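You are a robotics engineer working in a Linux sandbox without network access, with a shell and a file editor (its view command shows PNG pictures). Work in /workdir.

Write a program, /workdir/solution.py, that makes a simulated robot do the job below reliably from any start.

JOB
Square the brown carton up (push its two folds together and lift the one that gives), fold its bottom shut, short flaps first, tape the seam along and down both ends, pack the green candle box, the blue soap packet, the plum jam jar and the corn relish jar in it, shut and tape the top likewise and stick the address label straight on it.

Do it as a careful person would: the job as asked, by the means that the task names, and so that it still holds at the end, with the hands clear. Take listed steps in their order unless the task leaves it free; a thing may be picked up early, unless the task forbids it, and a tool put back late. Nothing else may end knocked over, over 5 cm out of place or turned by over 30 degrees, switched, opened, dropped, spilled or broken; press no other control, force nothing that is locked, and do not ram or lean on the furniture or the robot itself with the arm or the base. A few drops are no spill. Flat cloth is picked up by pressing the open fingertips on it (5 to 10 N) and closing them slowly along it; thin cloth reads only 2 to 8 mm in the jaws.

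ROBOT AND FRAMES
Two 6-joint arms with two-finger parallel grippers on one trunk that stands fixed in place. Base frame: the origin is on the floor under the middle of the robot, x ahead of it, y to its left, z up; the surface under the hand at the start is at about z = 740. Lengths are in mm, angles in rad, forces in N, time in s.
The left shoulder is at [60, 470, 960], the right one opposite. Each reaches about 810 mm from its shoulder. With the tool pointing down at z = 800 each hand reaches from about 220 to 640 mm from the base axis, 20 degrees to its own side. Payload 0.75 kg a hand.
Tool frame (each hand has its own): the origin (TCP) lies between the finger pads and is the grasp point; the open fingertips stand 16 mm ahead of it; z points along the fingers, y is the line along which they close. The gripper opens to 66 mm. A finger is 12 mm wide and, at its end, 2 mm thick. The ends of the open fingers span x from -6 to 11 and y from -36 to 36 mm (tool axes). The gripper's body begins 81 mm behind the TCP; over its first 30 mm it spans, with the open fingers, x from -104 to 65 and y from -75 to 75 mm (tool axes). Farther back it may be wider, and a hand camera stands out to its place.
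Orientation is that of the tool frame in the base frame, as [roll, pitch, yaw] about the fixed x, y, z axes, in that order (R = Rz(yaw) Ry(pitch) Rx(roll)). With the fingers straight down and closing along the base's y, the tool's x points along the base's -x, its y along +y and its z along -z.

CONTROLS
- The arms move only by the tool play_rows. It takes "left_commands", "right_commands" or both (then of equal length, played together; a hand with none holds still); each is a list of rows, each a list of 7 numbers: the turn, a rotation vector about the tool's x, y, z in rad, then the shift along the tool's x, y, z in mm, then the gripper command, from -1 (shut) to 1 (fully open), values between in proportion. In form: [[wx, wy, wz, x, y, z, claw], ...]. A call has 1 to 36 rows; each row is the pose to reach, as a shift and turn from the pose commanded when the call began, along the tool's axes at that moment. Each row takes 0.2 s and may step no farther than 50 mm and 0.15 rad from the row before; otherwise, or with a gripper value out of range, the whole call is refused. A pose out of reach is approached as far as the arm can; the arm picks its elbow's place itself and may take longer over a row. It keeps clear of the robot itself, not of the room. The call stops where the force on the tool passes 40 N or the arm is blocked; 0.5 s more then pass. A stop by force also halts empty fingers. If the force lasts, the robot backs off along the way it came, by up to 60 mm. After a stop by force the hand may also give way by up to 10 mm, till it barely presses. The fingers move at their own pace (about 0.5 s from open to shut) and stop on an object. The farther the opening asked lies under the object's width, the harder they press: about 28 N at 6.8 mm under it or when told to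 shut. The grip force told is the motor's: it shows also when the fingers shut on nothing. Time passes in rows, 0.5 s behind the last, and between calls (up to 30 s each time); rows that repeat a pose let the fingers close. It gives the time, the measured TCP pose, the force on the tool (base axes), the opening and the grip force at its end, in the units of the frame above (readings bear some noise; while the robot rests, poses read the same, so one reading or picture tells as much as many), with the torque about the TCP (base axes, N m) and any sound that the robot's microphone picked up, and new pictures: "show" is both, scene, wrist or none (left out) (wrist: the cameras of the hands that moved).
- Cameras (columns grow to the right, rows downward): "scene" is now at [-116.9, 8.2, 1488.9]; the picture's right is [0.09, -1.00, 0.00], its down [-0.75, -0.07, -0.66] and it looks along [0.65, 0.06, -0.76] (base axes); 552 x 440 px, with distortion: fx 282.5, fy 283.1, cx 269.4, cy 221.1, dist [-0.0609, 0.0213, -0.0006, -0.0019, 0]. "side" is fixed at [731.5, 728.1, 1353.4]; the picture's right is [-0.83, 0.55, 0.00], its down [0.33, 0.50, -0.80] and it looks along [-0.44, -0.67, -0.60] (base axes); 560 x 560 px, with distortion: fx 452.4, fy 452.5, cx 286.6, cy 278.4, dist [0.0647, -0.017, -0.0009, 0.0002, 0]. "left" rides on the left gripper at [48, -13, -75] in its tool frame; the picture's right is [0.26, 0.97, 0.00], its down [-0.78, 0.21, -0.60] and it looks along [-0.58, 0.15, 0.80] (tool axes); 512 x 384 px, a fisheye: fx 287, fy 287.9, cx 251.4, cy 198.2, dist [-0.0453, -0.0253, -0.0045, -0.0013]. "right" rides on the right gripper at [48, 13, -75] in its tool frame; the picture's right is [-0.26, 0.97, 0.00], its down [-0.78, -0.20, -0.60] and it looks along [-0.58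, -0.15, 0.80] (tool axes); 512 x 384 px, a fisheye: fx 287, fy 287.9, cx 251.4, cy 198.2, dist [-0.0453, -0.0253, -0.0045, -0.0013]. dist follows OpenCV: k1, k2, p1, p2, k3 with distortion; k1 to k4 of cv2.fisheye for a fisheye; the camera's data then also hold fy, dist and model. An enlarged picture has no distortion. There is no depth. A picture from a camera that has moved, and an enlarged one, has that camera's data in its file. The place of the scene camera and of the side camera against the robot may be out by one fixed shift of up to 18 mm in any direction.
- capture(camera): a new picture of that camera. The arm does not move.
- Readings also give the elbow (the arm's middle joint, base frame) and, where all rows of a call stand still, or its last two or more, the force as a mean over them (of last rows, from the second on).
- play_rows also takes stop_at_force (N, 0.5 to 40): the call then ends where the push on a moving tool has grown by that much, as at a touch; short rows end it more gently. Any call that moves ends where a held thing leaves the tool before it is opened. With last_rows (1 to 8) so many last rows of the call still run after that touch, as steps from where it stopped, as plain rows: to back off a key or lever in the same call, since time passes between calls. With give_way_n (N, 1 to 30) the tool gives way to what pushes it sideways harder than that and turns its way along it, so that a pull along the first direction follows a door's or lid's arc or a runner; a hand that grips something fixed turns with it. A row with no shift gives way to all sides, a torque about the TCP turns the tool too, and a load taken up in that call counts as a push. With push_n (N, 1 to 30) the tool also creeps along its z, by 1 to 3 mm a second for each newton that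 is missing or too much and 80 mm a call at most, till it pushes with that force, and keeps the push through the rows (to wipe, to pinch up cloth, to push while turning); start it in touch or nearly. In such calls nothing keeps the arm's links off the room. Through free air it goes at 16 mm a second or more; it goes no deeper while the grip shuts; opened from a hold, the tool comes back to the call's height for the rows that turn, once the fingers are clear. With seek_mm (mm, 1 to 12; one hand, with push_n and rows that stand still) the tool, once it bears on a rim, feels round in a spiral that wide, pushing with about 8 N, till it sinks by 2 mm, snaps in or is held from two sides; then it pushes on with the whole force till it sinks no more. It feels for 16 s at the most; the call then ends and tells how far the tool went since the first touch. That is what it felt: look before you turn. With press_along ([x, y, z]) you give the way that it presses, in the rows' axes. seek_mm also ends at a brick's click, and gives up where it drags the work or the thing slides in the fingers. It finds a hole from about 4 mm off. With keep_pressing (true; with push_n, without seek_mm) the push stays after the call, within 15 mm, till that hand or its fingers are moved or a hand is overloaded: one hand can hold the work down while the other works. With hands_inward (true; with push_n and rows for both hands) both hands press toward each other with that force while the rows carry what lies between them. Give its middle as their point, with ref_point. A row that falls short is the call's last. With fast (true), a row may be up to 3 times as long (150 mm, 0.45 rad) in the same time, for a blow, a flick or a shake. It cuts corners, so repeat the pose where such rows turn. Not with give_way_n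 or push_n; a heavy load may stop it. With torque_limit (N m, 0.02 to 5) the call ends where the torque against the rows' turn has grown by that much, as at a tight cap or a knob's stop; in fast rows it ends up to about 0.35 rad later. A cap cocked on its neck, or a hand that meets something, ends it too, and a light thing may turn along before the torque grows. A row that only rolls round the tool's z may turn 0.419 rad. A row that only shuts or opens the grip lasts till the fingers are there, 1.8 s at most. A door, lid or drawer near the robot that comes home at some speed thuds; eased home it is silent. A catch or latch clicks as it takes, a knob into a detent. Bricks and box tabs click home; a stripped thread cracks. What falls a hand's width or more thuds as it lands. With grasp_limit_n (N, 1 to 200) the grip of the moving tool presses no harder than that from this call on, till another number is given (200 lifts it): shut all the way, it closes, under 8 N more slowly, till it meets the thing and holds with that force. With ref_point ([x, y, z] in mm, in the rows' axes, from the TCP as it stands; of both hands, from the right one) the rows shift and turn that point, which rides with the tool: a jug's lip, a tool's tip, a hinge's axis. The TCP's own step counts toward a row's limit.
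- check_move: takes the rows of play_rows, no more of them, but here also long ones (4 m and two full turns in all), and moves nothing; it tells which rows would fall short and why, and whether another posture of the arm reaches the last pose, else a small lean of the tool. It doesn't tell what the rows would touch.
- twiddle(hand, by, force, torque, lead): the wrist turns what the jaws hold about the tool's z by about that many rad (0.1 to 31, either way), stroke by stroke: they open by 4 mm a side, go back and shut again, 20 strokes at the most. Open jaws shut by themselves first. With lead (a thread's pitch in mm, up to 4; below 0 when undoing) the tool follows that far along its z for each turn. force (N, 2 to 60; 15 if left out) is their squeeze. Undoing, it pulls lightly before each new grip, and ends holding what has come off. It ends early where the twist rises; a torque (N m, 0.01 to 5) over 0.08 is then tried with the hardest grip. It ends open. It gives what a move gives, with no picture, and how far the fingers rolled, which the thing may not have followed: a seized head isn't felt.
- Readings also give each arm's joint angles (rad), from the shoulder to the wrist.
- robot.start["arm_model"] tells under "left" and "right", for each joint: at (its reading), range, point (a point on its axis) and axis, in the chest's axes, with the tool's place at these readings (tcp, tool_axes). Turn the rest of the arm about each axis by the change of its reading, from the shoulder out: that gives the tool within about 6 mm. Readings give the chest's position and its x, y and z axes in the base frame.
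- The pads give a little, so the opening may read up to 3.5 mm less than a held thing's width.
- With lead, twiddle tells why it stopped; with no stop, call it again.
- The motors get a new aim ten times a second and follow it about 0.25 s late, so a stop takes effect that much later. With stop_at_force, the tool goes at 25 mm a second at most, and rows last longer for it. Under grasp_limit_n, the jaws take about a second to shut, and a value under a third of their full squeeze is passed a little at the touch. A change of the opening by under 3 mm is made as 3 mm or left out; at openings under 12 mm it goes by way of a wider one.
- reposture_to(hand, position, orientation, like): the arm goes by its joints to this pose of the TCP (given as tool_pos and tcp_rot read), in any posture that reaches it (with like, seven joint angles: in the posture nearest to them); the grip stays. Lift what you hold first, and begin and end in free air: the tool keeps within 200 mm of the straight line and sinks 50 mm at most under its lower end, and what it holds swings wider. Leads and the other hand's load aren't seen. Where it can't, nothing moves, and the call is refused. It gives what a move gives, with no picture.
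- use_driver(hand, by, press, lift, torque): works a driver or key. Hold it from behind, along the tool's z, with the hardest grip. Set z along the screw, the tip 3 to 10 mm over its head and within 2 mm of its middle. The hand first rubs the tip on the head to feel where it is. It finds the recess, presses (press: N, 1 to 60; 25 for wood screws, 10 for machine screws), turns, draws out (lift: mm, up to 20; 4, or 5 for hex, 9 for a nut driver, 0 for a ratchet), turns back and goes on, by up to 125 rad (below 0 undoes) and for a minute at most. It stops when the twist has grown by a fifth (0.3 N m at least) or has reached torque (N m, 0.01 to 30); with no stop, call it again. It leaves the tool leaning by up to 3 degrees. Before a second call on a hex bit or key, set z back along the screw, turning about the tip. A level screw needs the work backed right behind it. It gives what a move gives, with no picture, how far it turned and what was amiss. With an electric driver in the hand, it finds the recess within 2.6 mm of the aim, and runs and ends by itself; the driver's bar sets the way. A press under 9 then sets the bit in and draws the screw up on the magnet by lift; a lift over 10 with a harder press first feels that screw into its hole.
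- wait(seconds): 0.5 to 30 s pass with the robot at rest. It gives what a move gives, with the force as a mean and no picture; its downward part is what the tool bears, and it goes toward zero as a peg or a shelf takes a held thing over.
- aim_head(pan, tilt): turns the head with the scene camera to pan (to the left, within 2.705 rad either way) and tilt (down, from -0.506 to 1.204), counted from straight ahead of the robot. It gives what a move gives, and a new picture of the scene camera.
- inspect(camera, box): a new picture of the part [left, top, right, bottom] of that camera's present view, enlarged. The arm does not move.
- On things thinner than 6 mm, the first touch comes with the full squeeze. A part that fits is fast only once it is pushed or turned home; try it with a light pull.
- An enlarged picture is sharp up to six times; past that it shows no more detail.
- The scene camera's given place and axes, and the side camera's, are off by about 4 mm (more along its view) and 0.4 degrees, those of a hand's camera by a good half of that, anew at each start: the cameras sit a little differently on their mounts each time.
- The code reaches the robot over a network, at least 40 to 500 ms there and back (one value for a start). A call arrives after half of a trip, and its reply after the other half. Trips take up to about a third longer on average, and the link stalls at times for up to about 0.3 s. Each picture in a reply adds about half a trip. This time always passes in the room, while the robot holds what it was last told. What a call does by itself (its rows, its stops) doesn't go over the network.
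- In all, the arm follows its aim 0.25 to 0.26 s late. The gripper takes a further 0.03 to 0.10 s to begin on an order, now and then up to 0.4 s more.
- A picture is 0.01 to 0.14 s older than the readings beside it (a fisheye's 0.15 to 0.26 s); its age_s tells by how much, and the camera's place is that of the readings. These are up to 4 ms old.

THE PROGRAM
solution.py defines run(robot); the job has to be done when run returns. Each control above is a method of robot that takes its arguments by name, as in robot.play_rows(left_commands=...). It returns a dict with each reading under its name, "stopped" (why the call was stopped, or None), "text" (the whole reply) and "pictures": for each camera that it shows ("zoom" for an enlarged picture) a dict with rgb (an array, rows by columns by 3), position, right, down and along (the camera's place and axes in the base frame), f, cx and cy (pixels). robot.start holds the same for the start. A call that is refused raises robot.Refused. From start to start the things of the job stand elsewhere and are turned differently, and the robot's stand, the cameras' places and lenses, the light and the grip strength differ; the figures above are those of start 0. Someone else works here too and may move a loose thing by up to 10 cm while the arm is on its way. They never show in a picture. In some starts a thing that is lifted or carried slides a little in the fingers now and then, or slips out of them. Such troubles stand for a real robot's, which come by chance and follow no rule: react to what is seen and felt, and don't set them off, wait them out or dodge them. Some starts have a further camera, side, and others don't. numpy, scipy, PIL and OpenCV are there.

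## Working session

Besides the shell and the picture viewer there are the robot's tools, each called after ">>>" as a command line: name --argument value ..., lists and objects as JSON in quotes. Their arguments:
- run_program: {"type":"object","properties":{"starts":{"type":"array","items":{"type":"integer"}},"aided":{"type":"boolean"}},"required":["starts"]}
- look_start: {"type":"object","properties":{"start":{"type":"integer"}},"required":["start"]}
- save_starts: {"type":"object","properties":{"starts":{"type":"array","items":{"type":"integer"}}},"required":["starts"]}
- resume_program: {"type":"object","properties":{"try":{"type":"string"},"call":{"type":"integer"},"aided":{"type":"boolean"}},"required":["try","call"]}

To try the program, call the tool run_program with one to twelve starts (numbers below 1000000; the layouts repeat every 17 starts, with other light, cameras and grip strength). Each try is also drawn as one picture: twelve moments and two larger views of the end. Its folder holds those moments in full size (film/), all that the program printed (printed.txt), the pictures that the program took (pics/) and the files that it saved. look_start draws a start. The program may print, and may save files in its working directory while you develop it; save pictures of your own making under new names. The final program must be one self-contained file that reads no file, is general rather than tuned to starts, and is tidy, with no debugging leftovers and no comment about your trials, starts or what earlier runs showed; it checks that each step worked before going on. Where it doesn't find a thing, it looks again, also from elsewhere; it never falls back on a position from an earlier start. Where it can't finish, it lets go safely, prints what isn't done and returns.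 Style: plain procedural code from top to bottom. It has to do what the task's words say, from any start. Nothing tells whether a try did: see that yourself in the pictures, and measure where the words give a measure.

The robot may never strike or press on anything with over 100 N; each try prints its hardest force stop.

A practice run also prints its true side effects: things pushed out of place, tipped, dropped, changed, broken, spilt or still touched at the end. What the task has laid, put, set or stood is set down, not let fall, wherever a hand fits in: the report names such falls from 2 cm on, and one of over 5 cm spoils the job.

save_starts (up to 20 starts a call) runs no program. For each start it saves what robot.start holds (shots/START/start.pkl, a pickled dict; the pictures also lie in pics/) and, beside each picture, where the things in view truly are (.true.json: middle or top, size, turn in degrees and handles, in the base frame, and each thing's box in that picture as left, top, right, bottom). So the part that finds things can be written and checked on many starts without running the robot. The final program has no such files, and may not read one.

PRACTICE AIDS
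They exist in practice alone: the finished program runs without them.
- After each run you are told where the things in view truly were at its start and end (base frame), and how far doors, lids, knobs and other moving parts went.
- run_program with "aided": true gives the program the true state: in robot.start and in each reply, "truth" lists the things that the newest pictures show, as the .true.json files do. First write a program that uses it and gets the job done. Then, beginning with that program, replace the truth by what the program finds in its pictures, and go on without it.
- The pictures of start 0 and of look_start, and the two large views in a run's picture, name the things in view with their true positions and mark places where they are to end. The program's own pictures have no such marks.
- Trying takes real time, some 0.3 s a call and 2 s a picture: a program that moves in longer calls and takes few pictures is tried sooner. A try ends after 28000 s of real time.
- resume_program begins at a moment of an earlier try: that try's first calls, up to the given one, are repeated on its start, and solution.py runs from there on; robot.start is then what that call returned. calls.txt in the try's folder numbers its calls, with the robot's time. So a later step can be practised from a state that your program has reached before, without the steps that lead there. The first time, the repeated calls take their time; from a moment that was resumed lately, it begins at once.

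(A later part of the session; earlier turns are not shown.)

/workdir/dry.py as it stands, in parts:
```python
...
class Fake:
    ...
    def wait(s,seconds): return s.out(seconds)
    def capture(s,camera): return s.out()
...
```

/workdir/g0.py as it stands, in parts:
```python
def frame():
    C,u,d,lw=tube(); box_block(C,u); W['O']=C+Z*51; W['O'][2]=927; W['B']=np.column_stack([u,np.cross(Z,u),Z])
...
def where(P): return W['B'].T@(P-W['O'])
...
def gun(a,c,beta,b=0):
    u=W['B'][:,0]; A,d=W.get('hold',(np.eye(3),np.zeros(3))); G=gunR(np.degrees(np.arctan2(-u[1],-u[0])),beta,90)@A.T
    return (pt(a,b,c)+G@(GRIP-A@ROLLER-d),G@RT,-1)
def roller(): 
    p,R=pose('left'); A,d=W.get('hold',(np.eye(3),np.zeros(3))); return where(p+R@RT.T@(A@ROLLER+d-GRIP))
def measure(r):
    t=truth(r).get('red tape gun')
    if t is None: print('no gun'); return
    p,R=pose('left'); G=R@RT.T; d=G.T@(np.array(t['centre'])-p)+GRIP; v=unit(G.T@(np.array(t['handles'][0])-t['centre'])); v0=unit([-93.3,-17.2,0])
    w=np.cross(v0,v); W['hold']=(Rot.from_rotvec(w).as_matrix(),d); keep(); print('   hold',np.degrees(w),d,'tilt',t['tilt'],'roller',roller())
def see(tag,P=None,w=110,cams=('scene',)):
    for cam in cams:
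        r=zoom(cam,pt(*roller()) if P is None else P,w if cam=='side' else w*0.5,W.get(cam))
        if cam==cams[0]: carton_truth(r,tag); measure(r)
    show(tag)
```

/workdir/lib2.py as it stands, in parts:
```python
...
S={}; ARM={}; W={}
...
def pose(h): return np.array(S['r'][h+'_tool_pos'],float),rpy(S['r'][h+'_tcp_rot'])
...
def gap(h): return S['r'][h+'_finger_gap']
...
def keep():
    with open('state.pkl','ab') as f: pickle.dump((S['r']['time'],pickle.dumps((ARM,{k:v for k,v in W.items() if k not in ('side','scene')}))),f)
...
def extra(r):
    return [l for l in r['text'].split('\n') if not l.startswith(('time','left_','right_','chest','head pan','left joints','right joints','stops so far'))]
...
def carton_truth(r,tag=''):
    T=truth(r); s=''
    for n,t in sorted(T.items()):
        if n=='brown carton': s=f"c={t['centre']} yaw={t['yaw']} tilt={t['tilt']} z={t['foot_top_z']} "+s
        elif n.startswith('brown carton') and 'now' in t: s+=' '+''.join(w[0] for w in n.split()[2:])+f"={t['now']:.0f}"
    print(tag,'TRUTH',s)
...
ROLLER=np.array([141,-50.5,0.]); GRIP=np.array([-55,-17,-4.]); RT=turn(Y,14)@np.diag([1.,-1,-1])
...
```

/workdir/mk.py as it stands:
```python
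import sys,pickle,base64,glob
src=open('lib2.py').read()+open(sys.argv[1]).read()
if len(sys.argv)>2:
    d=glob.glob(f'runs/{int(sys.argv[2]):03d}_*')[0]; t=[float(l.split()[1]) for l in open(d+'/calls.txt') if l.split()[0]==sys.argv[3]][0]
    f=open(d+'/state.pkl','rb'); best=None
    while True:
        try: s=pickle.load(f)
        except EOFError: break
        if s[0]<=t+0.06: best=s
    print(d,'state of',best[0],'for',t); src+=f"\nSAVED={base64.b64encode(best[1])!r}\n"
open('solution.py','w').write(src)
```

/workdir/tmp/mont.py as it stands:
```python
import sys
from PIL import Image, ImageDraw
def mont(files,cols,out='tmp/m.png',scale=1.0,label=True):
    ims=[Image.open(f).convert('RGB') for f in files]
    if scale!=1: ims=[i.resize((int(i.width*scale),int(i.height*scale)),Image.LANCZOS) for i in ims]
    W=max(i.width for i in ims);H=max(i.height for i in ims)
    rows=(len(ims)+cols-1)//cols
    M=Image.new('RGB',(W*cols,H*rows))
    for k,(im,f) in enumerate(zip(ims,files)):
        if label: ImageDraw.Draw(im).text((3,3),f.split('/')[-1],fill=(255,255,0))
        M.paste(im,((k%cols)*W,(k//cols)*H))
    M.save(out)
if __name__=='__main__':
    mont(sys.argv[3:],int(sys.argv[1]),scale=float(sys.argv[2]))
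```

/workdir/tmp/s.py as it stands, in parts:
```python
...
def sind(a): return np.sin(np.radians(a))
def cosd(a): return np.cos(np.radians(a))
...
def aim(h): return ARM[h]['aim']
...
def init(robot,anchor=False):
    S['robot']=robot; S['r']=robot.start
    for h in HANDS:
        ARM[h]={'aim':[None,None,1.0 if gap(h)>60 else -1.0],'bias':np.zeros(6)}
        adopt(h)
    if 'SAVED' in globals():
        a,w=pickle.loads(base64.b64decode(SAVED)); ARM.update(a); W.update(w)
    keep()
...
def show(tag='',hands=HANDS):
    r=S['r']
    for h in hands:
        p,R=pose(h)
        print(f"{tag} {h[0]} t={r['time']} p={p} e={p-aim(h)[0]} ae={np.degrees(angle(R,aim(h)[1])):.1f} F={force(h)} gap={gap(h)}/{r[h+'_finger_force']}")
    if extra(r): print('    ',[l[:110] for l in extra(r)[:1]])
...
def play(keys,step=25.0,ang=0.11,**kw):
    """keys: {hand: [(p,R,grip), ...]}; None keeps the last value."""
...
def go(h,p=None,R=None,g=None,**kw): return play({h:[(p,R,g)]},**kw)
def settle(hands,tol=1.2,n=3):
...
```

>>> resume_program --try "055_start3" --call 132 --aided true

```text
start 3: the program ran to its end; ended at 291 s after 21 calls; force stops 1, the hardest at 40 N; side effects: farm carton back bottom is still touched; farm tape gun is still touched; picture: runs/056_start3/film.png
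truly, at the start (base frame, mm): brown carton middle [415.0, 5.0, 742.0], turned -90.0 degrees; green candle box middle [415.0, 325.0, 760.0], turned 98.0 degrees; brown carton inside top [370.0, 5.0, 828.0], turned -90.0 degrees; blue soap packet middle [410.0, 198.0, 755.0], turned -4.0 degrees; plum jam jar middle [311.0, 368.0, 773.0], turned 159.0 degrees; corn relish jar middle [305.0, 205.0, 773.0], turned -90.0 degrees; address label middle [495.0, -400.0, 815.0], turned -90.0 degrees; red tape gun middle [550.0, 306.0, 769.0], turned -82.0 degrees; brown carton front bottom flap middle [321.0, 5.0, 742.0], turned to 0.0 degrees (shut 90.0, open 0.0); brown carton left bottom flap middle [325.0, 40.0, 749.0], turned to 0.0 degrees (shut 90.0, open 0.0); brown carton back bottom flap middle [321.0, -165.0, 752.0], turned to 0.0 degrees (shut 90.0, open 0.0); brown carton left wall middle [415.0, 40.0, 749.0], turned to 2.0 degrees (shut 90.0, open 0.0); brown carton back wall middle [415.0, -165.0, 752.0], turned to 178.0 degrees (shut 90.0, open 0.0); brown carton left top flap middle [505.0, 40.0, 749.0], turned to 0.0 degrees (shut 90.0, open 0.0); brown carton front top flap middle [509.0, 5.0, 742.0], turned to 0.0 degrees (shut 90.0, open 0.0); brown carton back top flap middle [509.0, -165.0, 752.0], turned to 0.0 degrees (shut 90.0, open 0.0)
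truly, at the end (base frame, mm): brown carton middle [267.0, -15.0, 876.0], turned -132.0 degrees; green candle box middle [412.0, 327.0, 760.0], turned 96.0 degrees; brown carton inside top [332.0, -74.0, 920.0], turned -132.0 degrees; blue soap packet middle [458.0, 271.0, 755.0], turned 53.0 degrees; plum jam jar middle [311.0, 368.0, 773.0], turned 159.0 degrees; corn relish jar middle [305.0, 205.0, 773.0], turned -90.0 degrees; address label middle [495.0, -400.0, 815.0], turned -90.0 degrees; brown carton back bottom flap middle [360.0, -108.0, 928.0], turned to 87.3 degrees (shut 90.0, open 0.0); brown carton right bottom flap middle [278.0, -135.0, 921.0], turned to 91.7 degrees (shut 90.0, open 0.0); brown carton front bottom flap middle [300.0, -44.0, 927.0], turned to 90.3 degrees (shut 90.0, open 0.0); red tape gun middle [429.0, 55.0, 1053.0], turned -135.0 degrees; brown carton back wall middle [391.0, -137.0, 875.0], turned to 92.3 degrees (shut 90.0, open 0.0); brown carton left bottom flap middle [381.0, -17.0, 922.0], turned to 91.4 degrees (shut 90.0, open 0.0); brown carton right wall middle [247.0, -166.0, 876.0], turned to 87.7 degrees (shut 90.0, open 0.0); brown carton left wall middle [412.0, 14.0, 876.0], turned to 87.7 degrees (shut 90.0, open 0.0); brown carton back top flap middle [385.0, -131.0, 782.0], turned to 10.3 degrees (shut 90.0, open 0.0)
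truly, parts that move: brown carton front bottom flap turns from 90 (shut) to 0 (open) degrees: 0 at the start, 0 to 90.3 on the way, 90.3 at the end; brown carton left bottom flap turns from 90 (shut) to 0 (open) degrees: 0 at the start, 0 to 91.4 on the way, 91.4 at the end; brown carton back bottom flap turns from 90 (shut) to 0 (open) degrees: 0 at the start, 0 to 90.3 on the way, 87.3 at the end; brown carton left wall turns from 90 (shut) to 0 (open) degrees: 2 at the start, 2 to 87.7 on the way, 87.7 at the end; brown carton back wall turns from 90 (shut) to 0 (open) degrees: 178 at the start, 92.3 to 178 on the way, 92.3 at the end; brown carton left top flap turns from 90 (shut) to 0 (open) degrees: 0 at the start, 0 to 0 on the way, -0 at the end; brown carton front top flap turns from 90 (shut) to 0 (open) degrees: 0 at the start, 0 to 0 on the way, 0 at the end; brown carton back top flap turns from 90 (shut) to 0 (open) degrees: 0 at the start, -0.2 to 10.3 on the way, 10.3 at the end
bbf=90 btf=4 bw=92 fbf=90 lbf=91 lw=88 rbf=92 rw=88
   hold [ 1.7 -9.4 -3.5] [2.8 7.6 9.3] tilt 82 roller [21.4 31.1 26.1]
start l t=270.1 p=[ 356.1  -26.9 1146.8] e=[-0.5 -0.4 -0.8] ae=0.2 F=[-3.8 10.6  3.5] gap=21.8/23.8
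start r t=270.1 p=[ 309.5 -104.3  945.7] e=[10.6 -3.  10. ] ae=2.6 F=[ 6.  -6.2  1.9] gap=65.9/0.5
     ['4.98 times; it has an f, cx and cy of its own']
level TRUTH c=[259.0, -7.0, 876.0] yaw=-133.0 tilt=90 z=[826.0, 927.0]  bbf=88 btf=3 bw=92 fbf=89 lbf=91 lw=88 rbf=92 rw=88
   hold [  2.7 -14.6 -11. ] [ 3.2  0.9 13.4] tilt 84 roller [25.8 14.6 30.9]
level l t=274.6 p=[ 349.6  -31.9 1154.2] e=[-0.5  0.1  3.1] ae=0.6 F=[-1.3 13.3 -1.5] gap=23.4/24.5
level r t=274.6 p=[ 319.  -111.6  947.4] e=[ 20.1 -10.3  11.7] ae=4.2 F=[  7.3 -18.    3.6] gap=65.9/0.5
!! 276.1 ['stopped in row 2 (left hand): the force on the tool passed its limit at 40 N (the readings are from after the stop); the commanded pose is now the measured one']
c=10 l t=277.4 p=[ 339.9  -37.3 1134.7] e=[-9.6 -6.6  5.3] ae=3.0 F=[0.3 0.8 2.3] gap=23.8/23.5
[-11.8   0.7  15.4]
c=0 l t=278.4 p=[ 338.4  -35.7 1134. ] e=[-11.1  -5.   14.6] ae=3.8 F=[-0.3  1.3  7. ] gap=23.8/24.4
[-13.4  -1.2  15.2]
c=-10 l t=279.5 p=[ 337.5  -34.9 1133.5] e=[-12.   -4.2  24.1] ae=4.9 F=[-0.1  2.6 12.8] gap=23.8/24.5
[-15.2  -3.7  15.3]
70 TRUTH c=[266.0, -14.0, 876.0] yaw=-132.0 tilt=90 z=[826.0, 927.0]  bbf=88 btf=9 bw=92 fbf=90 lbf=91 lw=88 rbf=92 rw=88
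   hold [  2.6 -14.1  -2.6] [ 4.4  9.9 11.4] tilt 90 roller [-19.2  -4.   14.2]
70 l t=281.3 p=[ 359.1  -14.5 1124.2] e=[-10.9  -5.7  14.8] ae=4.9 F=[-0.8 -3.6  2.9] gap=22.2/24.2
70 r t=281.3 p=[ 323.1 -114.4  947.9] e=[ 24.2 -13.1  12.2] ae=4.8 F=[0.6 0.8 0. ] gap=65.9/0.0
50 TRUTH c=[267.0, -14.0, 876.0] yaw=-132.0 tilt=90 z=[826.0, 927.0]  bbf=88 btf=10 bw=92 fbf=90 lbf=91 lw=88 rbf=92 rw=88
   hold [  2.6 -14.    1. ] [ 7.  10.9  9.8] tilt 89 roller [27.9 -2.6 13.3]
50 l t=286.4 p=[ 426.8   54.6 1096.4] e=[-6.7 -8.2 12.2] ae=6.0 F=[-0.6 -3.8  1.3] gap=22.6/24.0
50 r t=286.4 p=[ 322.9 -114.2  947.9] e=[ 24.  -12.9  12.2] ae=4.8 F=[1.4 1.  0.5] gap=65.9/0.0
35 TRUTH c=[267.0, -15.0, 876.0] yaw=-132.0 tilt=90 z=[826.0, 927.0]  bbf=87 btf=10 bw=92 fbf=90 lbf=91 lw=88 rbf=92 rw=88
   hold [  2.4 -13.1   3.3] [ 8.6 11.   8.6] tilt 89 roller [65.5 -3.4 13.7]
35 l t=290.6 p=[ 475.9  106.7 1063.4] e=[-4.5 -9.5  9.7] ae=5.7 F=[ 0.4 -2.5  2.3] gap=23.0/24.4
35 r t=290.6 p=[ 322.7 -114.2  947.7] e=[ 23.8 -12.9  12. ] ae=4.7 F=[0.5 0.7 1.2] gap=65.9/0.1
```

```bash
cd /workdir && python3 tmp/mont.py 3 0.8 $(ls runs/056_start3/pics/*zoom.png | tail -6)
```

```text
(no output)
```

View /workdir/tmp/m.png

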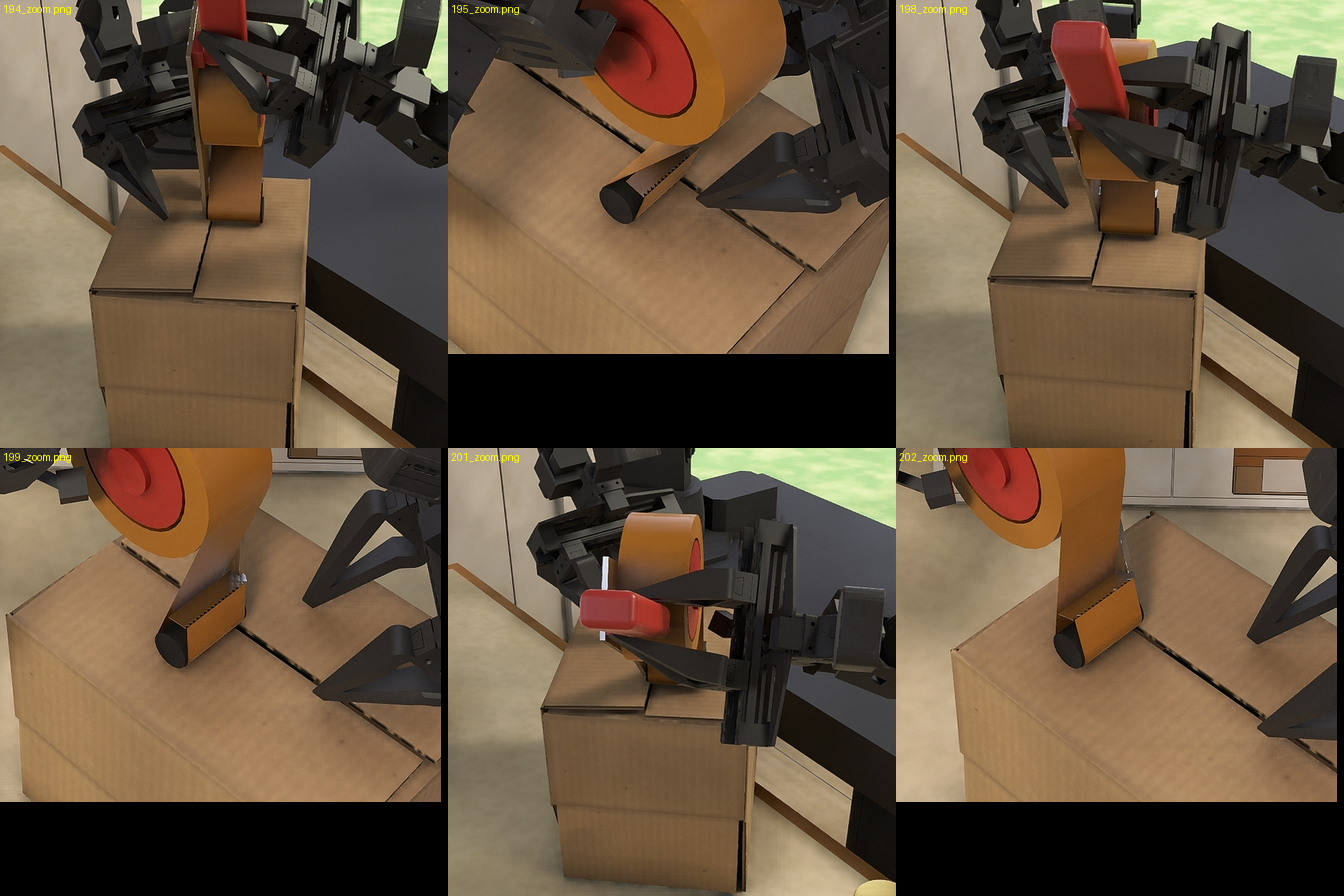

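```bash
cd /workdir; cat g0.py > g4.py; cat >> g4.py <<'EOF'

def run(robot):
    init(robot); h='left'; W['side']=robot.capture(camera='side')['pictures']['side']; W['scene']=robot.capture(camera='scene')['pictures']['scene']
    see('start',cams=('side',)); go(h,*gun(70,30,60),step=10); settle([h]); see('level',cams=('side',)); go(h,*gun(70,25,60),step=10); settle([h])
    go(h,*gun(70,3,60),step=5); see('down',cams=('side',))
    p,R,_=aim('right'); play({'right':[(p+Z*20-R[:,2]*10,),(p+Z*30-R[:,2]*140,)]})
    go(h,*gun(20,3,90),step=8); go(h,*gun(20,-20,90),step=5); robot.wait(seconds=1.5); go(h,*gun(45,-20,90),step=5); see('90',cams=('side','scene'))
    go(h,*gun(45,-5,110),step=8); go(h,*gun(45,-20,110),step=5);  go(h,*gun(65,-20,110),step=5); see('110',cams=('side','scene'))
    go(h,*gun(65,-5,125),step=8); go(h,*gun(65,-20,125),step=5);  go(h,*gun(85,-20,125),step=5); see('125',cams=('side','scene'))
    go(h,*gun(100,30,100),step=8); see('up',cams=('side','scene'))
EOF
python3 mk.py g4.py 55 132; sed -i 's/^    t=truth(r).get(.red tape gun.)$/&/' solution.py; sed -e "s/if t is None: print('no gun'); return/return/" solution.py > tmp/s.py; python3 dry.py 3 tmp/s.py | cut -c1-200 | tail -3
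```

```text
runs/055_start3 state of 269.4 for 270.1
up r t=32.4 p=[ 312.2 -200.2 1067. ] e=[ 2.9 -0.5  2.3] ae=0.7 F=[-0.7  0.5 -1. ] gap=66.0/0.1
     ['']
DRY done 30 calls 32.6 s
```

>>> resume_program --try "055_start3" --call 132 --aided true

```text
start 3: the program ran to its end; ended at 308 s after 32 calls; force stops 0; side effects: farm tape gun is still touched; picture: runs/057_start3/film.png
truly, at the start (base frame, mm): brown carton middle [415.0, 5.0, 742.0], turned -90.0 degrees; green candle box middle [415.0, 325.0, 760.0], turned 98.0 degrees; brown carton inside top [370.0, 5.0, 828.0], turned -90.0 degrees; blue soap packet middle [410.0, 198.0, 755.0], turned -4.0 degrees; plum jam jar middle [311.0, 368.0, 773.0], turned 159.0 degrees; corn relish jar middle [305.0, 205.0, 773.0], turned -90.0 degrees; address label middle [495.0, -400.0, 815.0], turned -90.0 degrees; red tape gun middle [550.0, 306.0, 769.0], turned -82.0 degrees; brown carton front bottom flap middle [321.0, 5.0, 742.0], turned to 0.0 degrees (shut 90.0, open 0.0); brown carton left bottom flap middle [325.0, 40.0, 749.0], turned to 0.0 degrees (shut 90.0, open 0.0); brown carton back bottom flap middle [321.0, -165.0, 752.0], turned to 0.0 degrees (shut 90.0, open 0.0); brown carton left wall middle [415.0, 40.0, 749.0], turned to 2.0 degrees (shut 90.0, open 0.0); brown carton back wall middle [415.0, -165.0, 752.0], turned to 178.0 degrees (shut 90.0, open 0.0); brown carton left top flap middle [505.0, 40.0, 749.0], turned to 0.0 degrees (shut 90.0, open 0.0); brown carton front top flap middle [509.0, 5.0, 742.0], turned to 0.0 degrees (shut 90.0, open 0.0); brown carton back top flap middle [509.0, -165.0, 752.0], turned to 0.0 degrees (shut 90.0, open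 0.0)
truly, at the end (base frame, mm): brown carton middle [257.0, -5.0, 876.0], turned -133.0 degrees; green candle box middle [412.0, 327.0, 760.0], turned 96.0 degrees; brown carton inside top [321.0, -64.0, 921.0], turned -133.0 degrees; blue soap packet middle [458.0, 271.0, 755.0], turned 53.0 degrees; plum jam jar middle [311.0, 368.0, 773.0], turned 159.0 degrees; corn relish jar middle [305.0, 205.0, 773.0], turned -90.0 degrees; address label middle [495.0, -400.0, 815.0], turned -90.0 degrees; red tape gun middle [331.0, -55.0, 1078.0], turned 44.0 degrees; brown carton right bottom flap middle [267.0, -125.0, 922.0], turned to 91.7 degrees (shut 90.0, open 0.0); brown carton back bottom flap middle [349.0, -98.0, 927.0], turned to 89.7 degrees (shut 90.0, open 0.0); brown carton right wall middle [236.0, -156.0, 876.0], turned to 87.7 degrees (shut 90.0, open 0.0); brown carton front bottom flap middle [289.0, -34.0, 927.0], turned to 90.3 degrees (shut 90.0, open 0.0); brown carton back wall middle [380.0, -128.0, 876.0], turned to 92.3 degrees (shut 90.0, open 0.0); brown carton left bottom flap middle [371.0, -7.0, 922.0], turned to 91.4 degrees (shut 90.0, open 0.0); brown carton left wall middle [402.0, 23.0, 876.0], turned to 87.7 degrees (shut 90.0, open 0.0); brown carton right top flap middle [236.0, -156.0, 787.0], turned to -0.0 degrees (shut 90.0, open 0.0)
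truly, parts that move: brown carton front bottom flap turns from 90 (shut) to 0 (open) degrees: 0 at the start, 0 to 90.3 on the way, 90.3 at the end; brown carton left bottom flap turns from 90 (shut) to 0 (open) degrees: 0 at the start, 0 to 91.4 on the way, 91.4 at the end; brown carton back bottom flap turns from 90 (shut) to 0 (open) degrees: 0 at the start, 0 to 90.3 on the way, 89.7 at the end; brown carton left wall turns from 90 (shut) to 0 (open) degrees: 2 at the start, 2 to 87.7 on the way, 87.7 at the end; brown carton back wall turns from 90 (shut) to 0 (open) degrees: 178 at the start, 92.3 to 178 on the way, 92.3 at the end; brown carton left top flap turns from 90 (shut) to 0 (open) degrees: 0 at the start, 0 to 0 on the way, 0 at the end; brown carton front top flap turns from 90 (shut) to 0 (open) degrees: 0 at the start, 0 to 0 on the way, 0 at the end; brown carton back top flap turns from 90 (shut) to 0 (open) degrees: 0 at the start, 0 to 4.4 on the way, 4.4 at the end
=[ 6.  -6.2  1.9] gap=65.9/0.5
     ['4.98 times; it has an f, cx and cy of its own']
level TRUTH c=[260.0, -7.0, 876.0] yaw=-133.0 tilt=90 z=[826.0, 927.0]  bbf=90 bw=92 fbf=90 lbf=91 lw=88 rbf=92 rtf=-0 rw=88
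   hold [ 1.8 -9.5 -3.7] [5.2 6.9 8.9] tilt 90 roller [69.6 -0.6 27.7]
level l t=275.2 p=[ 420.5   44.2 1139.7] e=[ 0.2  0.9 -0.2] ae=0.3 F=[-0.5 -0.1 -8.5] gap=21.8/23.7
level r t=275.2 p=[ 304.1 -100.4  946.4] e=[ 5.2  0.9 10.7] ae=1.8 F=[1.3 2.1 5.4] gap=65.9/0.0
down TRUTH c=[260.0, -7.0, 876.0] yaw=-133.0 tilt=90 z=[826.0, 927.0]  bbf=90 bw=92 fbf=90 lbf=91 lw=88 rbf=92 rtf=-0 rw=88
   hold [ 1.8 -9.7 -4.2] [5.5 6.4 9. ] tilt 92 roller [68.2 -2.4 13.7]
down l t=279.6 p=[ 418.    44.9 1125.7] e=[-2.2  0.4 10.5] ae=1.7 F=[ 0.9 -0.5  2. ] gap=21.8/24.1
down r t=279.6 p=[ 304.1 -100.5  946.3] e=[ 5.2  0.8 10.6] ae=1.9 F=[2.3 1.5 5.4] gap=65.9/0.1
     ['heard: rip']
90 TRUTH c=[259.0, -7.0, 876.0] yaw=-133.0 tilt=90 z=[826.0, 927.0]  bbf=90 bw=92 fbf=90 lbf=91 lw=88 rbf=92 rtf=-0 rw=88
   hold [ 1.7 -9.3 -4.5] [-1.1  8.5 10.4] tilt 93 roller [38.  -4.9 14.9]
90 l t=292.2 p=[ 326.8  -48.8 1136.3] e=[-5.8  0.4 28.4] ae=3.3 F=[ 0.3 -6.   5.3] gap=21.8/24.3
90 r t=292.2 p=[ 311.7 -199.5 1066.7] e=[2.5 0.2 2. ] ae=0.5 F=[ 0.2  0.7 -2.8] gap=65.9/0.1
     ['heard: rip']
110 TRUTH c=[258.0, -5.0, 876.0] yaw=-133.0 tilt=90 z=[826.0, 927.0]  bbf=90 bw=92 fbf=90 lbf=91 lw=88 rbf=92 rtf=-0 rw=88
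   hold [ 1.7 -9.4 -7.6] [-5.3  4.7 10.9] tilt 93 roller [67.4 -1.9 15.3]
110 l t=297.8 p=[ 296.2  -85.4 1106.7] e=[-8.9 -2.5 24.1] ae=2.8 F=[-1.2 -6.9  2.7] gap=22.6/24.1
110 r t=297.8 p=[ 311.8 -199.5 1066.7] e=[2.6 0.2 2. ] ae=0.4 F=[-0.7  0.8 -3. ] gap=65.9/0.1
     ['heard: rip']
125 TRUTH c=[258.0, -5.0, 876.0] yaw=-133.0 tilt=90 z=[826.0, 927.0]  bbf=90 bw=92 fbf=90 lbf=91 lw=88 rbf=92 rtf=-0 rw=88
   hold [  1.7  -9.4 -11.9] [-7.2 -0.3 11.3] tilt 93 roller [91.5 -2.5 16.8]
125 l t=302.9 p=[ 284.9 -102.  1068.8] e=[-7.1 -3.1 19.5] ae=3.1 F=[-0.7 -7.4  2.6] gap=23.8/23.9
125 r t=302.9 p=[ 311.8 -199.5 1066.8] e=[2.6 0.2 2.1] ae=0.4 F=[ 0.6  1.4 -3. ] gap=65.9/0.1
     ['heard: rip']
up TRUTH c=[257.0, -5.0, 876.0] yaw=-133.0 tilt=90 z=[826.0, 927.0]  bbf=90 bw=92 fbf=90 lbf=91 lw=88 rbf=92 rtf=-0 rw=88
   hold [ 1.5 -8.2 -6.2] [-0.5  6.5  8.1] tilt 90 roller [78.5 -6.7 14.3]
up l t=307.2 p=[ 350.6  -38.6 1132.9] e=[-0.5 -1.8 -3.2] ae=0.5 F=[ 0.9 -2.8 -5.5] gap=22.6/23.2
up r t=307.2 p=[ 311.8 -199.5 1066.8] e=[2.6 0.2 2.1] ae=0.4 F=[ 0.1  0.2 -4. ] gap=65.9/0.0
```

```bash
cd /workdir && grep -n "rip" runs/057_start3/printed.txt | head; python3 tmp/mont.py 3 0.8 $(ls runs/057_start3/pics/*zoom.png | tail -9)
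```

```text
14:     ['heard: rip']
19:     ['heard: rip']
24:     ['heard: rip']
29:     ['heard: rip']
```

View /workdir/tmp/m.png

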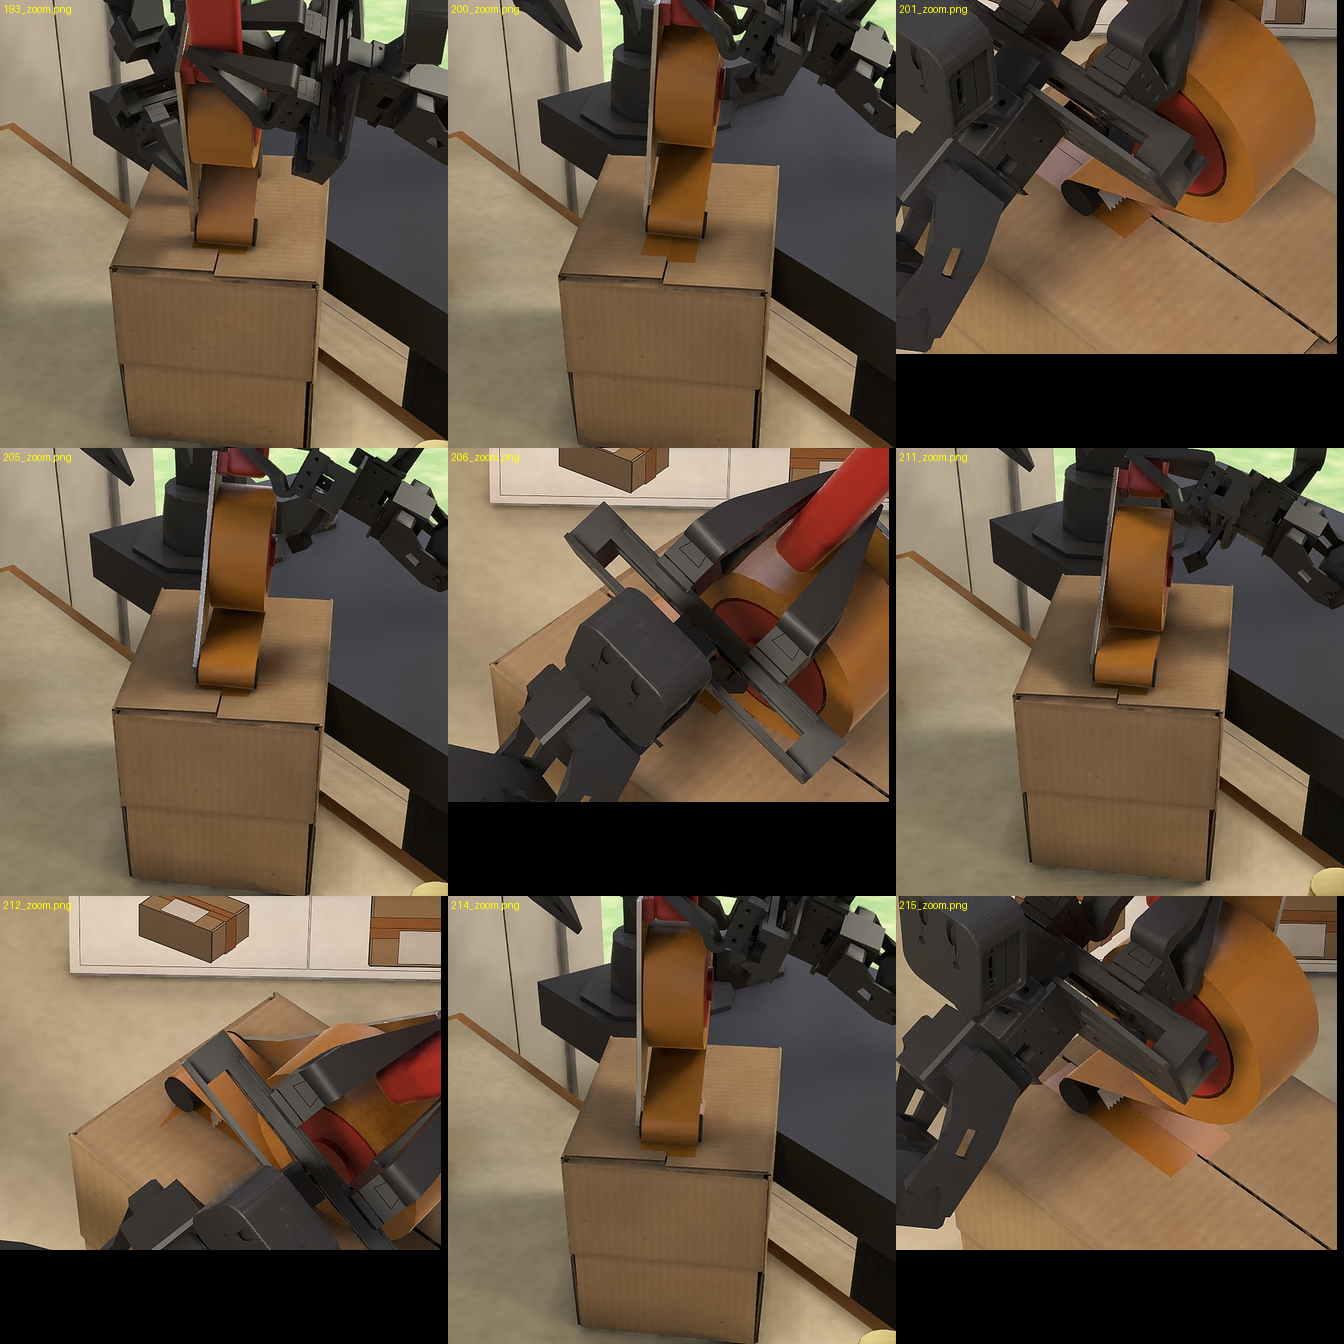

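```bash
cd /workdir; tail -3 runs/057_start3/calls.txt; cat g0.py > g5.py; cat >> g5.py <<'EOF'

def run(robot):
    init(robot); h='left'; W['side']=robot.capture(camera='side')['pictures']['side']; W['scene']=robot.capture(camera='scene')['pictures']['scene']
    go(h,*gun(90,5,55),step=8); see('55',cams=('side',))
    p,R,_=aim('right'); play({'right':[(p-Z*10+R[:,2]*130,),(p-Z*32+R[:,2]*140,)]})
    go(h,*gun(116,4,45),step=8); show('edge')
    play({h:[gun(122+6*sind(t),6*cosd(t)-2,45-t/9) for t in (0,30,60,90)]+[gun(126,-25,35)]},step=5); see('over',cams=('side',))
    go(h,*gun(124,-55,35),step=5); see('down',cams=('side',))
    go(h,*gun(160,-55,35),step=5); see('away',cams=('side',))
    for b in (55,75,95):
        go(h,*gun(160,-55,b),step=8); see(f'b{b}',cams=('side',))
EOF
python3 mk.py g5.py 57 164; sed -e "s/if t is None: print('no gun'); return/return/" solution.py > tmp/s.py; python3 dry.py 3 tmp/s.py | cut -c1-200 | tail -3
```

```text
162 307.2 s play_rows
163 307.4 s inspect
164 307.6 s inspect
runs/057_start3 state of 307.2 for 307.6
b95 r t=24.6 p=[ 302.8 -101.   935.4] e=[3.9 0.3 1.7] ae=0.8 F=[-0.7  0.5 -1. ] gap=66.0/0.1
     ['']
DRY done 18 calls 24.7 s
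```

>>> resume_program --try "057_start3" --call 164 --aided true

```text
start 3: the program ran to its end; ended at 334 s after 18 calls; force stops 0; side effects: farm carton back bottom is still touched; farm carton front bottom is still touched; farm tape gun is still touched; picture: runs/058_start3/film.png
truly, at the start (base frame, mm): brown carton middle [415.0, 5.0, 742.0], turned -90.0 degrees; green candle box middle [415.0, 325.0, 760.0], turned 98.0 degrees; brown carton inside top [370.0, 5.0, 828.0], turned -90.0 degrees; blue soap packet middle [410.0, 198.0, 755.0], turned -4.0 degrees; plum jam jar middle [311.0, 368.0, 773.0], turned 159.0 degrees; corn relish jar middle [305.0, 205.0, 773.0], turned -90.0 degrees; address label middle [495.0, -400.0, 815.0], turned -90.0 degrees; red tape gun middle [550.0, 306.0, 769.0], turned -82.0 degrees; brown carton front bottom flap middle [321.0, 5.0, 742.0], turned to 0.0 degrees (shut 90.0, open 0.0); brown carton left bottom flap middle [325.0, 40.0, 749.0], turned to 0.0 degrees (shut 90.0, open 0.0); brown carton back bottom flap middle [321.0, -165.0, 752.0], turned to 0.0 degrees (shut 90.0, open 0.0); brown carton left wall middle [415.0, 40.0, 749.0], turned to 2.0 degrees (shut 90.0, open 0.0); brown carton back wall middle [415.0, -165.0, 752.0], turned to 178.0 degrees (shut 90.0, open 0.0); brown carton left top flap middle [505.0, 40.0, 749.0], turned to 0.0 degrees (shut 90.0, open 0.0); brown carton front top flap middle [509.0, 5.0, 742.0], turned to 0.0 degrees (shut 90.0, open 0.0); brown carton back top flap middle [509.0, -165.0, 752.0], turned to 0.0 degrees (shut 90.0, open 0.0)
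truly, at the end (base frame, mm): brown carton middle [258.0, -1.0, 876.0], turned -133.0 degrees; green candle box middle [412.0, 327.0, 760.0], turned 96.0 degrees; brown carton inside top [321.0, -61.0, 921.0], turned -133.0 degrees; blue soap packet middle [458.0, 271.0, 755.0], turned 53.0 degrees; plum jam jar middle [311.0, 368.0, 773.0], turned 159.0 degrees; corn relish jar middle [305.0, 205.0, 773.0], turned -90.0 degrees; address label middle [495.0, -400.0, 815.0], turned -90.0 degrees; brown carton right bottom flap middle [266.0, -122.0, 922.0], turned to 91.7 degrees (shut 90.0, open 0.0); brown carton back bottom flap middle [349.0, -95.0, 927.0], turned to 90.3 degrees (shut 90.0, open 0.0); brown carton front bottom flap middle [289.0, -31.0, 927.0], turned to 90.3 degrees (shut 90.0, open 0.0); red tape gun middle [388.0, 14.0, 1032.0], turned 48.0 degrees; brown carton back wall middle [380.0, -125.0, 876.0], turned to 92.3 degrees (shut 90.0, open 0.0); brown carton right wall middle [236.0, -152.0, 876.0], turned to 87.7 degrees (shut 90.0, open 0.0); brown carton left bottom flap middle [372.0, -5.0, 922.0], turned to 91.4 degrees (shut 90.0, open 0.0); brown carton left wall middle [402.0, 26.0, 876.0], turned to 87.7 degrees (shut 90.0, open 0.0); brown carton right top flap middle [236.0, -152.0, 787.0], turned to -0.0 degrees (shut 90.0, open 0.0)
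truly, parts that move: brown carton front bottom flap turns from 90 (shut) to 0 (open) degrees: 0 at the start, 0 to 90.3 on the way, 90.3 at the end; brown carton left bottom flap turns from 90 (shut) to 0 (open) degrees: 0 at the start, 0 to 91.4 on the way, 91.4 at the end; brown carton back bottom flap turns from 90 (shut) to 0 (open) degrees: 0 at the start, 0 to 90.3 on the way, 90.3 at the end; brown carton left wall turns from 90 (shut) to 0 (open) degrees: 2 at the start, 2 to 87.7 on the way, 87.7 at the end; brown carton back wall turns from 90 (shut) to 0 (open) degrees: 178 at the start, 92.3 to 178 on the way, 92.3 at the end; brown carton left top flap turns from 90 (shut) to 0 (open) degrees: 0 at the start, 0 to 0 on the way, 0 at the end; brown carton front top flap turns from 90 (shut) to 0 (open) degrees: 0 at the start, 0 to 0 on the way, 0 at the end; brown carton back top flap turns from 90 (shut) to 0 (open) degrees: 0 at the start, 0 to 4.4 on the way, 4.4 at the end
=317.2 p=[301.2 -96.4 945.7] e=[ 2.3  4.9 12. ] ae=1.6 F=[ 0.1  0.3 14.7] gap=65.9/0.0
over TRUTH c=[258.0, -1.0, 876.0] yaw=-133.0 tilt=90 z=[826.0, 927.0]  bbf=90 bw=92 fbf=90 lbf=91 lw=88 rbf=92 rtf=-0 rw=88
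   hold [ 1.6 -8.8  4.2] [ 7.2 10.4  5.8] tilt 92 roller [101.5 -11.   13.9]
over l t=321.0 p=[ 506.4  138.3 1049.3] e=[-0.1  0.5 12.9] ae=4.2 F=[1.2 0.  4.5] gap=23.4/23.6
over r t=321.0 p=[301.2 -96.4 945.7] e=[ 2.3  4.9 12. ] ae=1.6 F=[ 0.4 -0.1 14.9] gap=65.9/0.0
     ['heard: rip, rip']
down TRUTH c=[259.0, -3.0, 876.0] yaw=-133.0 tilt=90 z=[826.0, 927.0]  bbf=90 bw=92 fbf=90 lbf=91 lw=88 rbf=92 rtf=-0 rw=88
   hold [ 0.6 -3.2 17.4] [ 4.3 22.6  1.5] tilt 99 roller [ 86.8 -23.8  14.7]
down l t=322.9 p=[ 505.6  139.1 1029.1] e=[ 1.5  0.7 16.5] ae=6.4 F=[ 0.2 -0.2  7.1] gap=28.1/24.0
down r t=322.9 p=[301.2 -96.4 945.7] e=[ 2.3  4.9 12. ] ae=1.6 F=[-0.5 -0.6 14.8] gap=65.9/0.0
away TRUTH c=[258.0, -1.0, 876.0] yaw=-133.0 tilt=90 z=[826.0, 927.0]  bbf=90 bw=92 fbf=90 lbf=91 lw=88 rbf=92 rtf=-0 rw=88
   hold [ -0.5   2.7 -16.2] [17.3 -7.  -5.9] tilt 96 roller [259.7 -26.3 -86.9]
away l t=325.3 p=[ 531.2  162.9 1040.4] e=[-0.1 -1.4 23.2] ae=2.2 F=[-0.9  0.1 -3.5] gap=25.4/24.0
away r t=325.3 p=[301.1 -96.2 945.7] e=[ 2.2  5.1 12. ] ae=1.6 F=[ 0.2 -0.3 14.4] gap=65.9/0.1
     ['heard: snap']
b55 TRUTH c=[258.0, -1.0, 876.0] yaw=-133.0 tilt=90 z=[826.0, 927.0]  bbf=90 bw=92 fbf=90 lbf=91 lw=88 rbf=92 rtf=-0 rw=88
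   hold [ -0.5   2.6 -16.7] [ 18.1 -10.2  -6.2] tilt 89 roller [159.4   1.4 -60.7]
b55 l t=328.0 p=[ 494.1  123.6 1051.5] e=[-1.6 -2.7 -2.4] ae=0.6 F=[-0.1  0.3 -8.5] gap=25.4/23.6
b55 r t=328.0 p=[301.1 -96.2 945.7] e=[ 2.2  5.1 12. ] ae=1.6 F=[ 0.7 -1.  15.6] gap=65.9/0.1
b75 TRUTH c=[258.0, -1.0, 876.0] yaw=-133.0 tilt=90 z=[826.0, 927.0]  bbf=90 bw=92 fbf=90 lbf=91 lw=88 rbf=92 rtf=-0 rw=88
   hold [ -0.5   2.9 -16.9] [14.9 -7.6 -5.1] tilt 90 roller [163.8  -1.5 -48.1]
b75 l t=330.8 p=[ 449.2   76.5 1082.9] e=[1.7 1.4 2.9] ae=0.7 F=[ 1.3  1.9 -5.5] gap=25.0/23.9
b75 r t=330.8 p=[301.1 -96.2 945.7] e=[ 2.2  5.1 12. ] ae=1.6 F=[ 0.8 -1.1 15.3] gap=65.9/0.0
b95 TRUTH c=[258.0, -1.0, 876.0] yaw=-133.0 tilt=90 z=[826.0, 927.0]  bbf=90 bw=92 fbf=90 lbf=91 lw=88 rbf=92 rtf=-0 rw=88
   hold [ -0.    0.3 -17. ] [ 9.3 -5.9 -0.9] tilt 90 roller [173.4   2.4 -29. ]
b95 l t=333.5 p=[ 405.6   28.2 1093.3] e=[ 5.5  5.8 18.8] ae=3.4 F=[1.7 7.  5.4] gap=25.4/24.5
b95 r t=333.5 p=[301.1 -96.2 945.7] e=[ 2.2  5.1 12. ] ae=1.6 F=[ 0.5 -0.3 14.8] gap=65.9/0.1
```

```bash
cd /workdir && head -12 runs/058_start3/printed.txt | cut -c1-200; python3 tmp/mont.py 3 0.8 $(ls runs/058_start3/pics/*zoom.png | tail -7 | head -6)
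```

```text
55 TRUTH c=[257.0, -5.0, 876.0] yaw=-133.0 tilt=90 z=[826.0, 927.0]  bbf=90 bw=92 fbf=90 lbf=91 lw=88 rbf=92 rtf=-0 rw=88
   hold [ 1.8 -9.6 -3.9] [6.1 6.2 8.6] tilt 90 roller [75.  -0.8 13.6]
55 l t=312.4 p=[ 443.4   67.7 1111.8] e=[-0.6  0.1  9.1] ae=2.1 F=[ 3.1 -5.9 -1.6] gap=21.8/23.9
55 r t=312.4 p=[ 311.8 -199.6 1066.5] e=[2.6 0.1 1.8] ae=0.4 F=[ 0.2  0.5 -2.1] gap=65.9/0.0
     ['heard: rip']
edge l t=317.2 p=[ 480.7  110.6 1097.2] e=[-1.5 -1.1  7.5] ae=1.8 F=[ 2.9 -4.2 -3.3] gap=21.8/23.7
edge r t=317.2 p=[301.2 -96.4 945.7] e=[ 2.3  4.9 12. ] ae=1.6 F=[ 0.1  0.3 14.7] gap=65.9/0.0
over TRUTH c=[258.0, -1.0, 876.0] yaw=-133.0 tilt=90 z=[826.0, 927.0]  bbf=90 bw=92 fbf=90 lbf=91 lw=88 rbf=92 rtf=-0 rw=88
   hold [ 1.6 -8.8  4.2] [ 7.2 10.4  5.8] tilt 92 roller [101.5 -11.   13.9]
over l t=321.0 p=[ 506.4  138.3 1049.3] e=[-0.1  0.5 12.9] ae=4.2 F=[1.2 0.  4.5] gap=23.4/23.6
over r t=321.0 p=[301.2 -96.4 945.7] e=[ 2.3  4.9 12. ] ae=1.6 F=[ 0.4 -0.1 14.9] gap=65.9/0.0
     ['heard: rip, rip']
```

View /workdir/tmp/m.png

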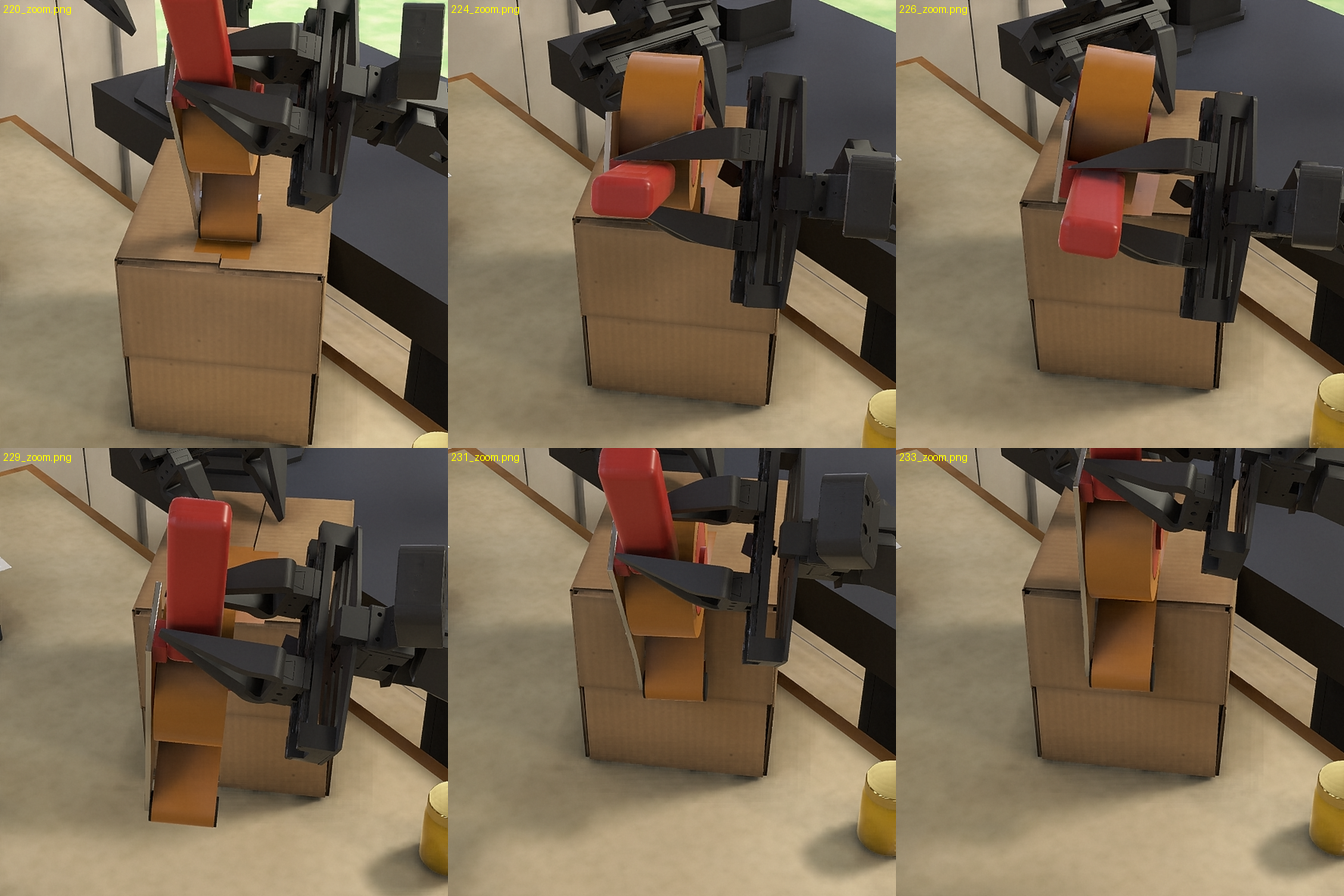

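```bash
cd /workdir && tail -20 runs/058_start3/calls.txt | head -8; python3 - <<'EOF'
s=open('g0.py').read()
s=s.replace("    show(tag)\n","    brief(tag)\n").replace("carton_truth(r,tag); measure(r)","W['seen']=r['text']; measure(r,fix)").replace("cams=('scene',)):","cams=('side',),fix=False):").replace("def measure(r):","def measure(r,fix=True):")
s=s.replace("W['hold']=(Rot.from_rotvec(w).as_matrix(),d); keep(); print('   hold',np.degrees(w),d,'tilt',t['tilt'],'roller',roller())","A=Rot.from_rotvec(w).as_matrix(); print('   hold',np.degrees(w),d,'tilt',t['tilt'],'true roller',where(p+G@(A@ROLLER+d-GRIP)))\n    if fix: W['hold']=(A,d); keep()")
s+='''def brief(tag):
    p,R=pose('left'); print(tag,'roller',roller(),'lag',W['B'].T@(p-aim('left')[0]),'gap',gap('left'),[l for l in extra(S['r']) if 'heard' in l])
'''
open('g0.py','w').write(s)
EOF
cat g0.py > g5.py; cat >> g5.py <<'EOF'

def run(robot):
    init(robot); h='left'; W['side']=robot.capture(camera='side')['pictures']['side']; W['scene']=robot.capture(camera='scene')['pictures']['scene']
    frame(); see('now',fix=True)
    for k in ((118,7,42),(134,7,42),(150,7,42),(150,-6,42),(128,-6,42),(128,-30,42),(128,-55,42),(128,-55,52),(128,-55,62),(128,-55,72),(150,-55,72),(180,-55,72)):
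        go(h,*gun(*k),step=5); see(str(k))
EOF
python3 mk.py g5.py 58 170
```

```text
163 307.4 s inspect
164 307.6 s inspect
165 307.8 s capture
166 308.0 s capture
167 312.4 s play_rows
168 312.6 s inspect
169 314.9 s play_rows
170 317.2 s play_rows
runs/058_start3 state of 317.2 for 317.2
```

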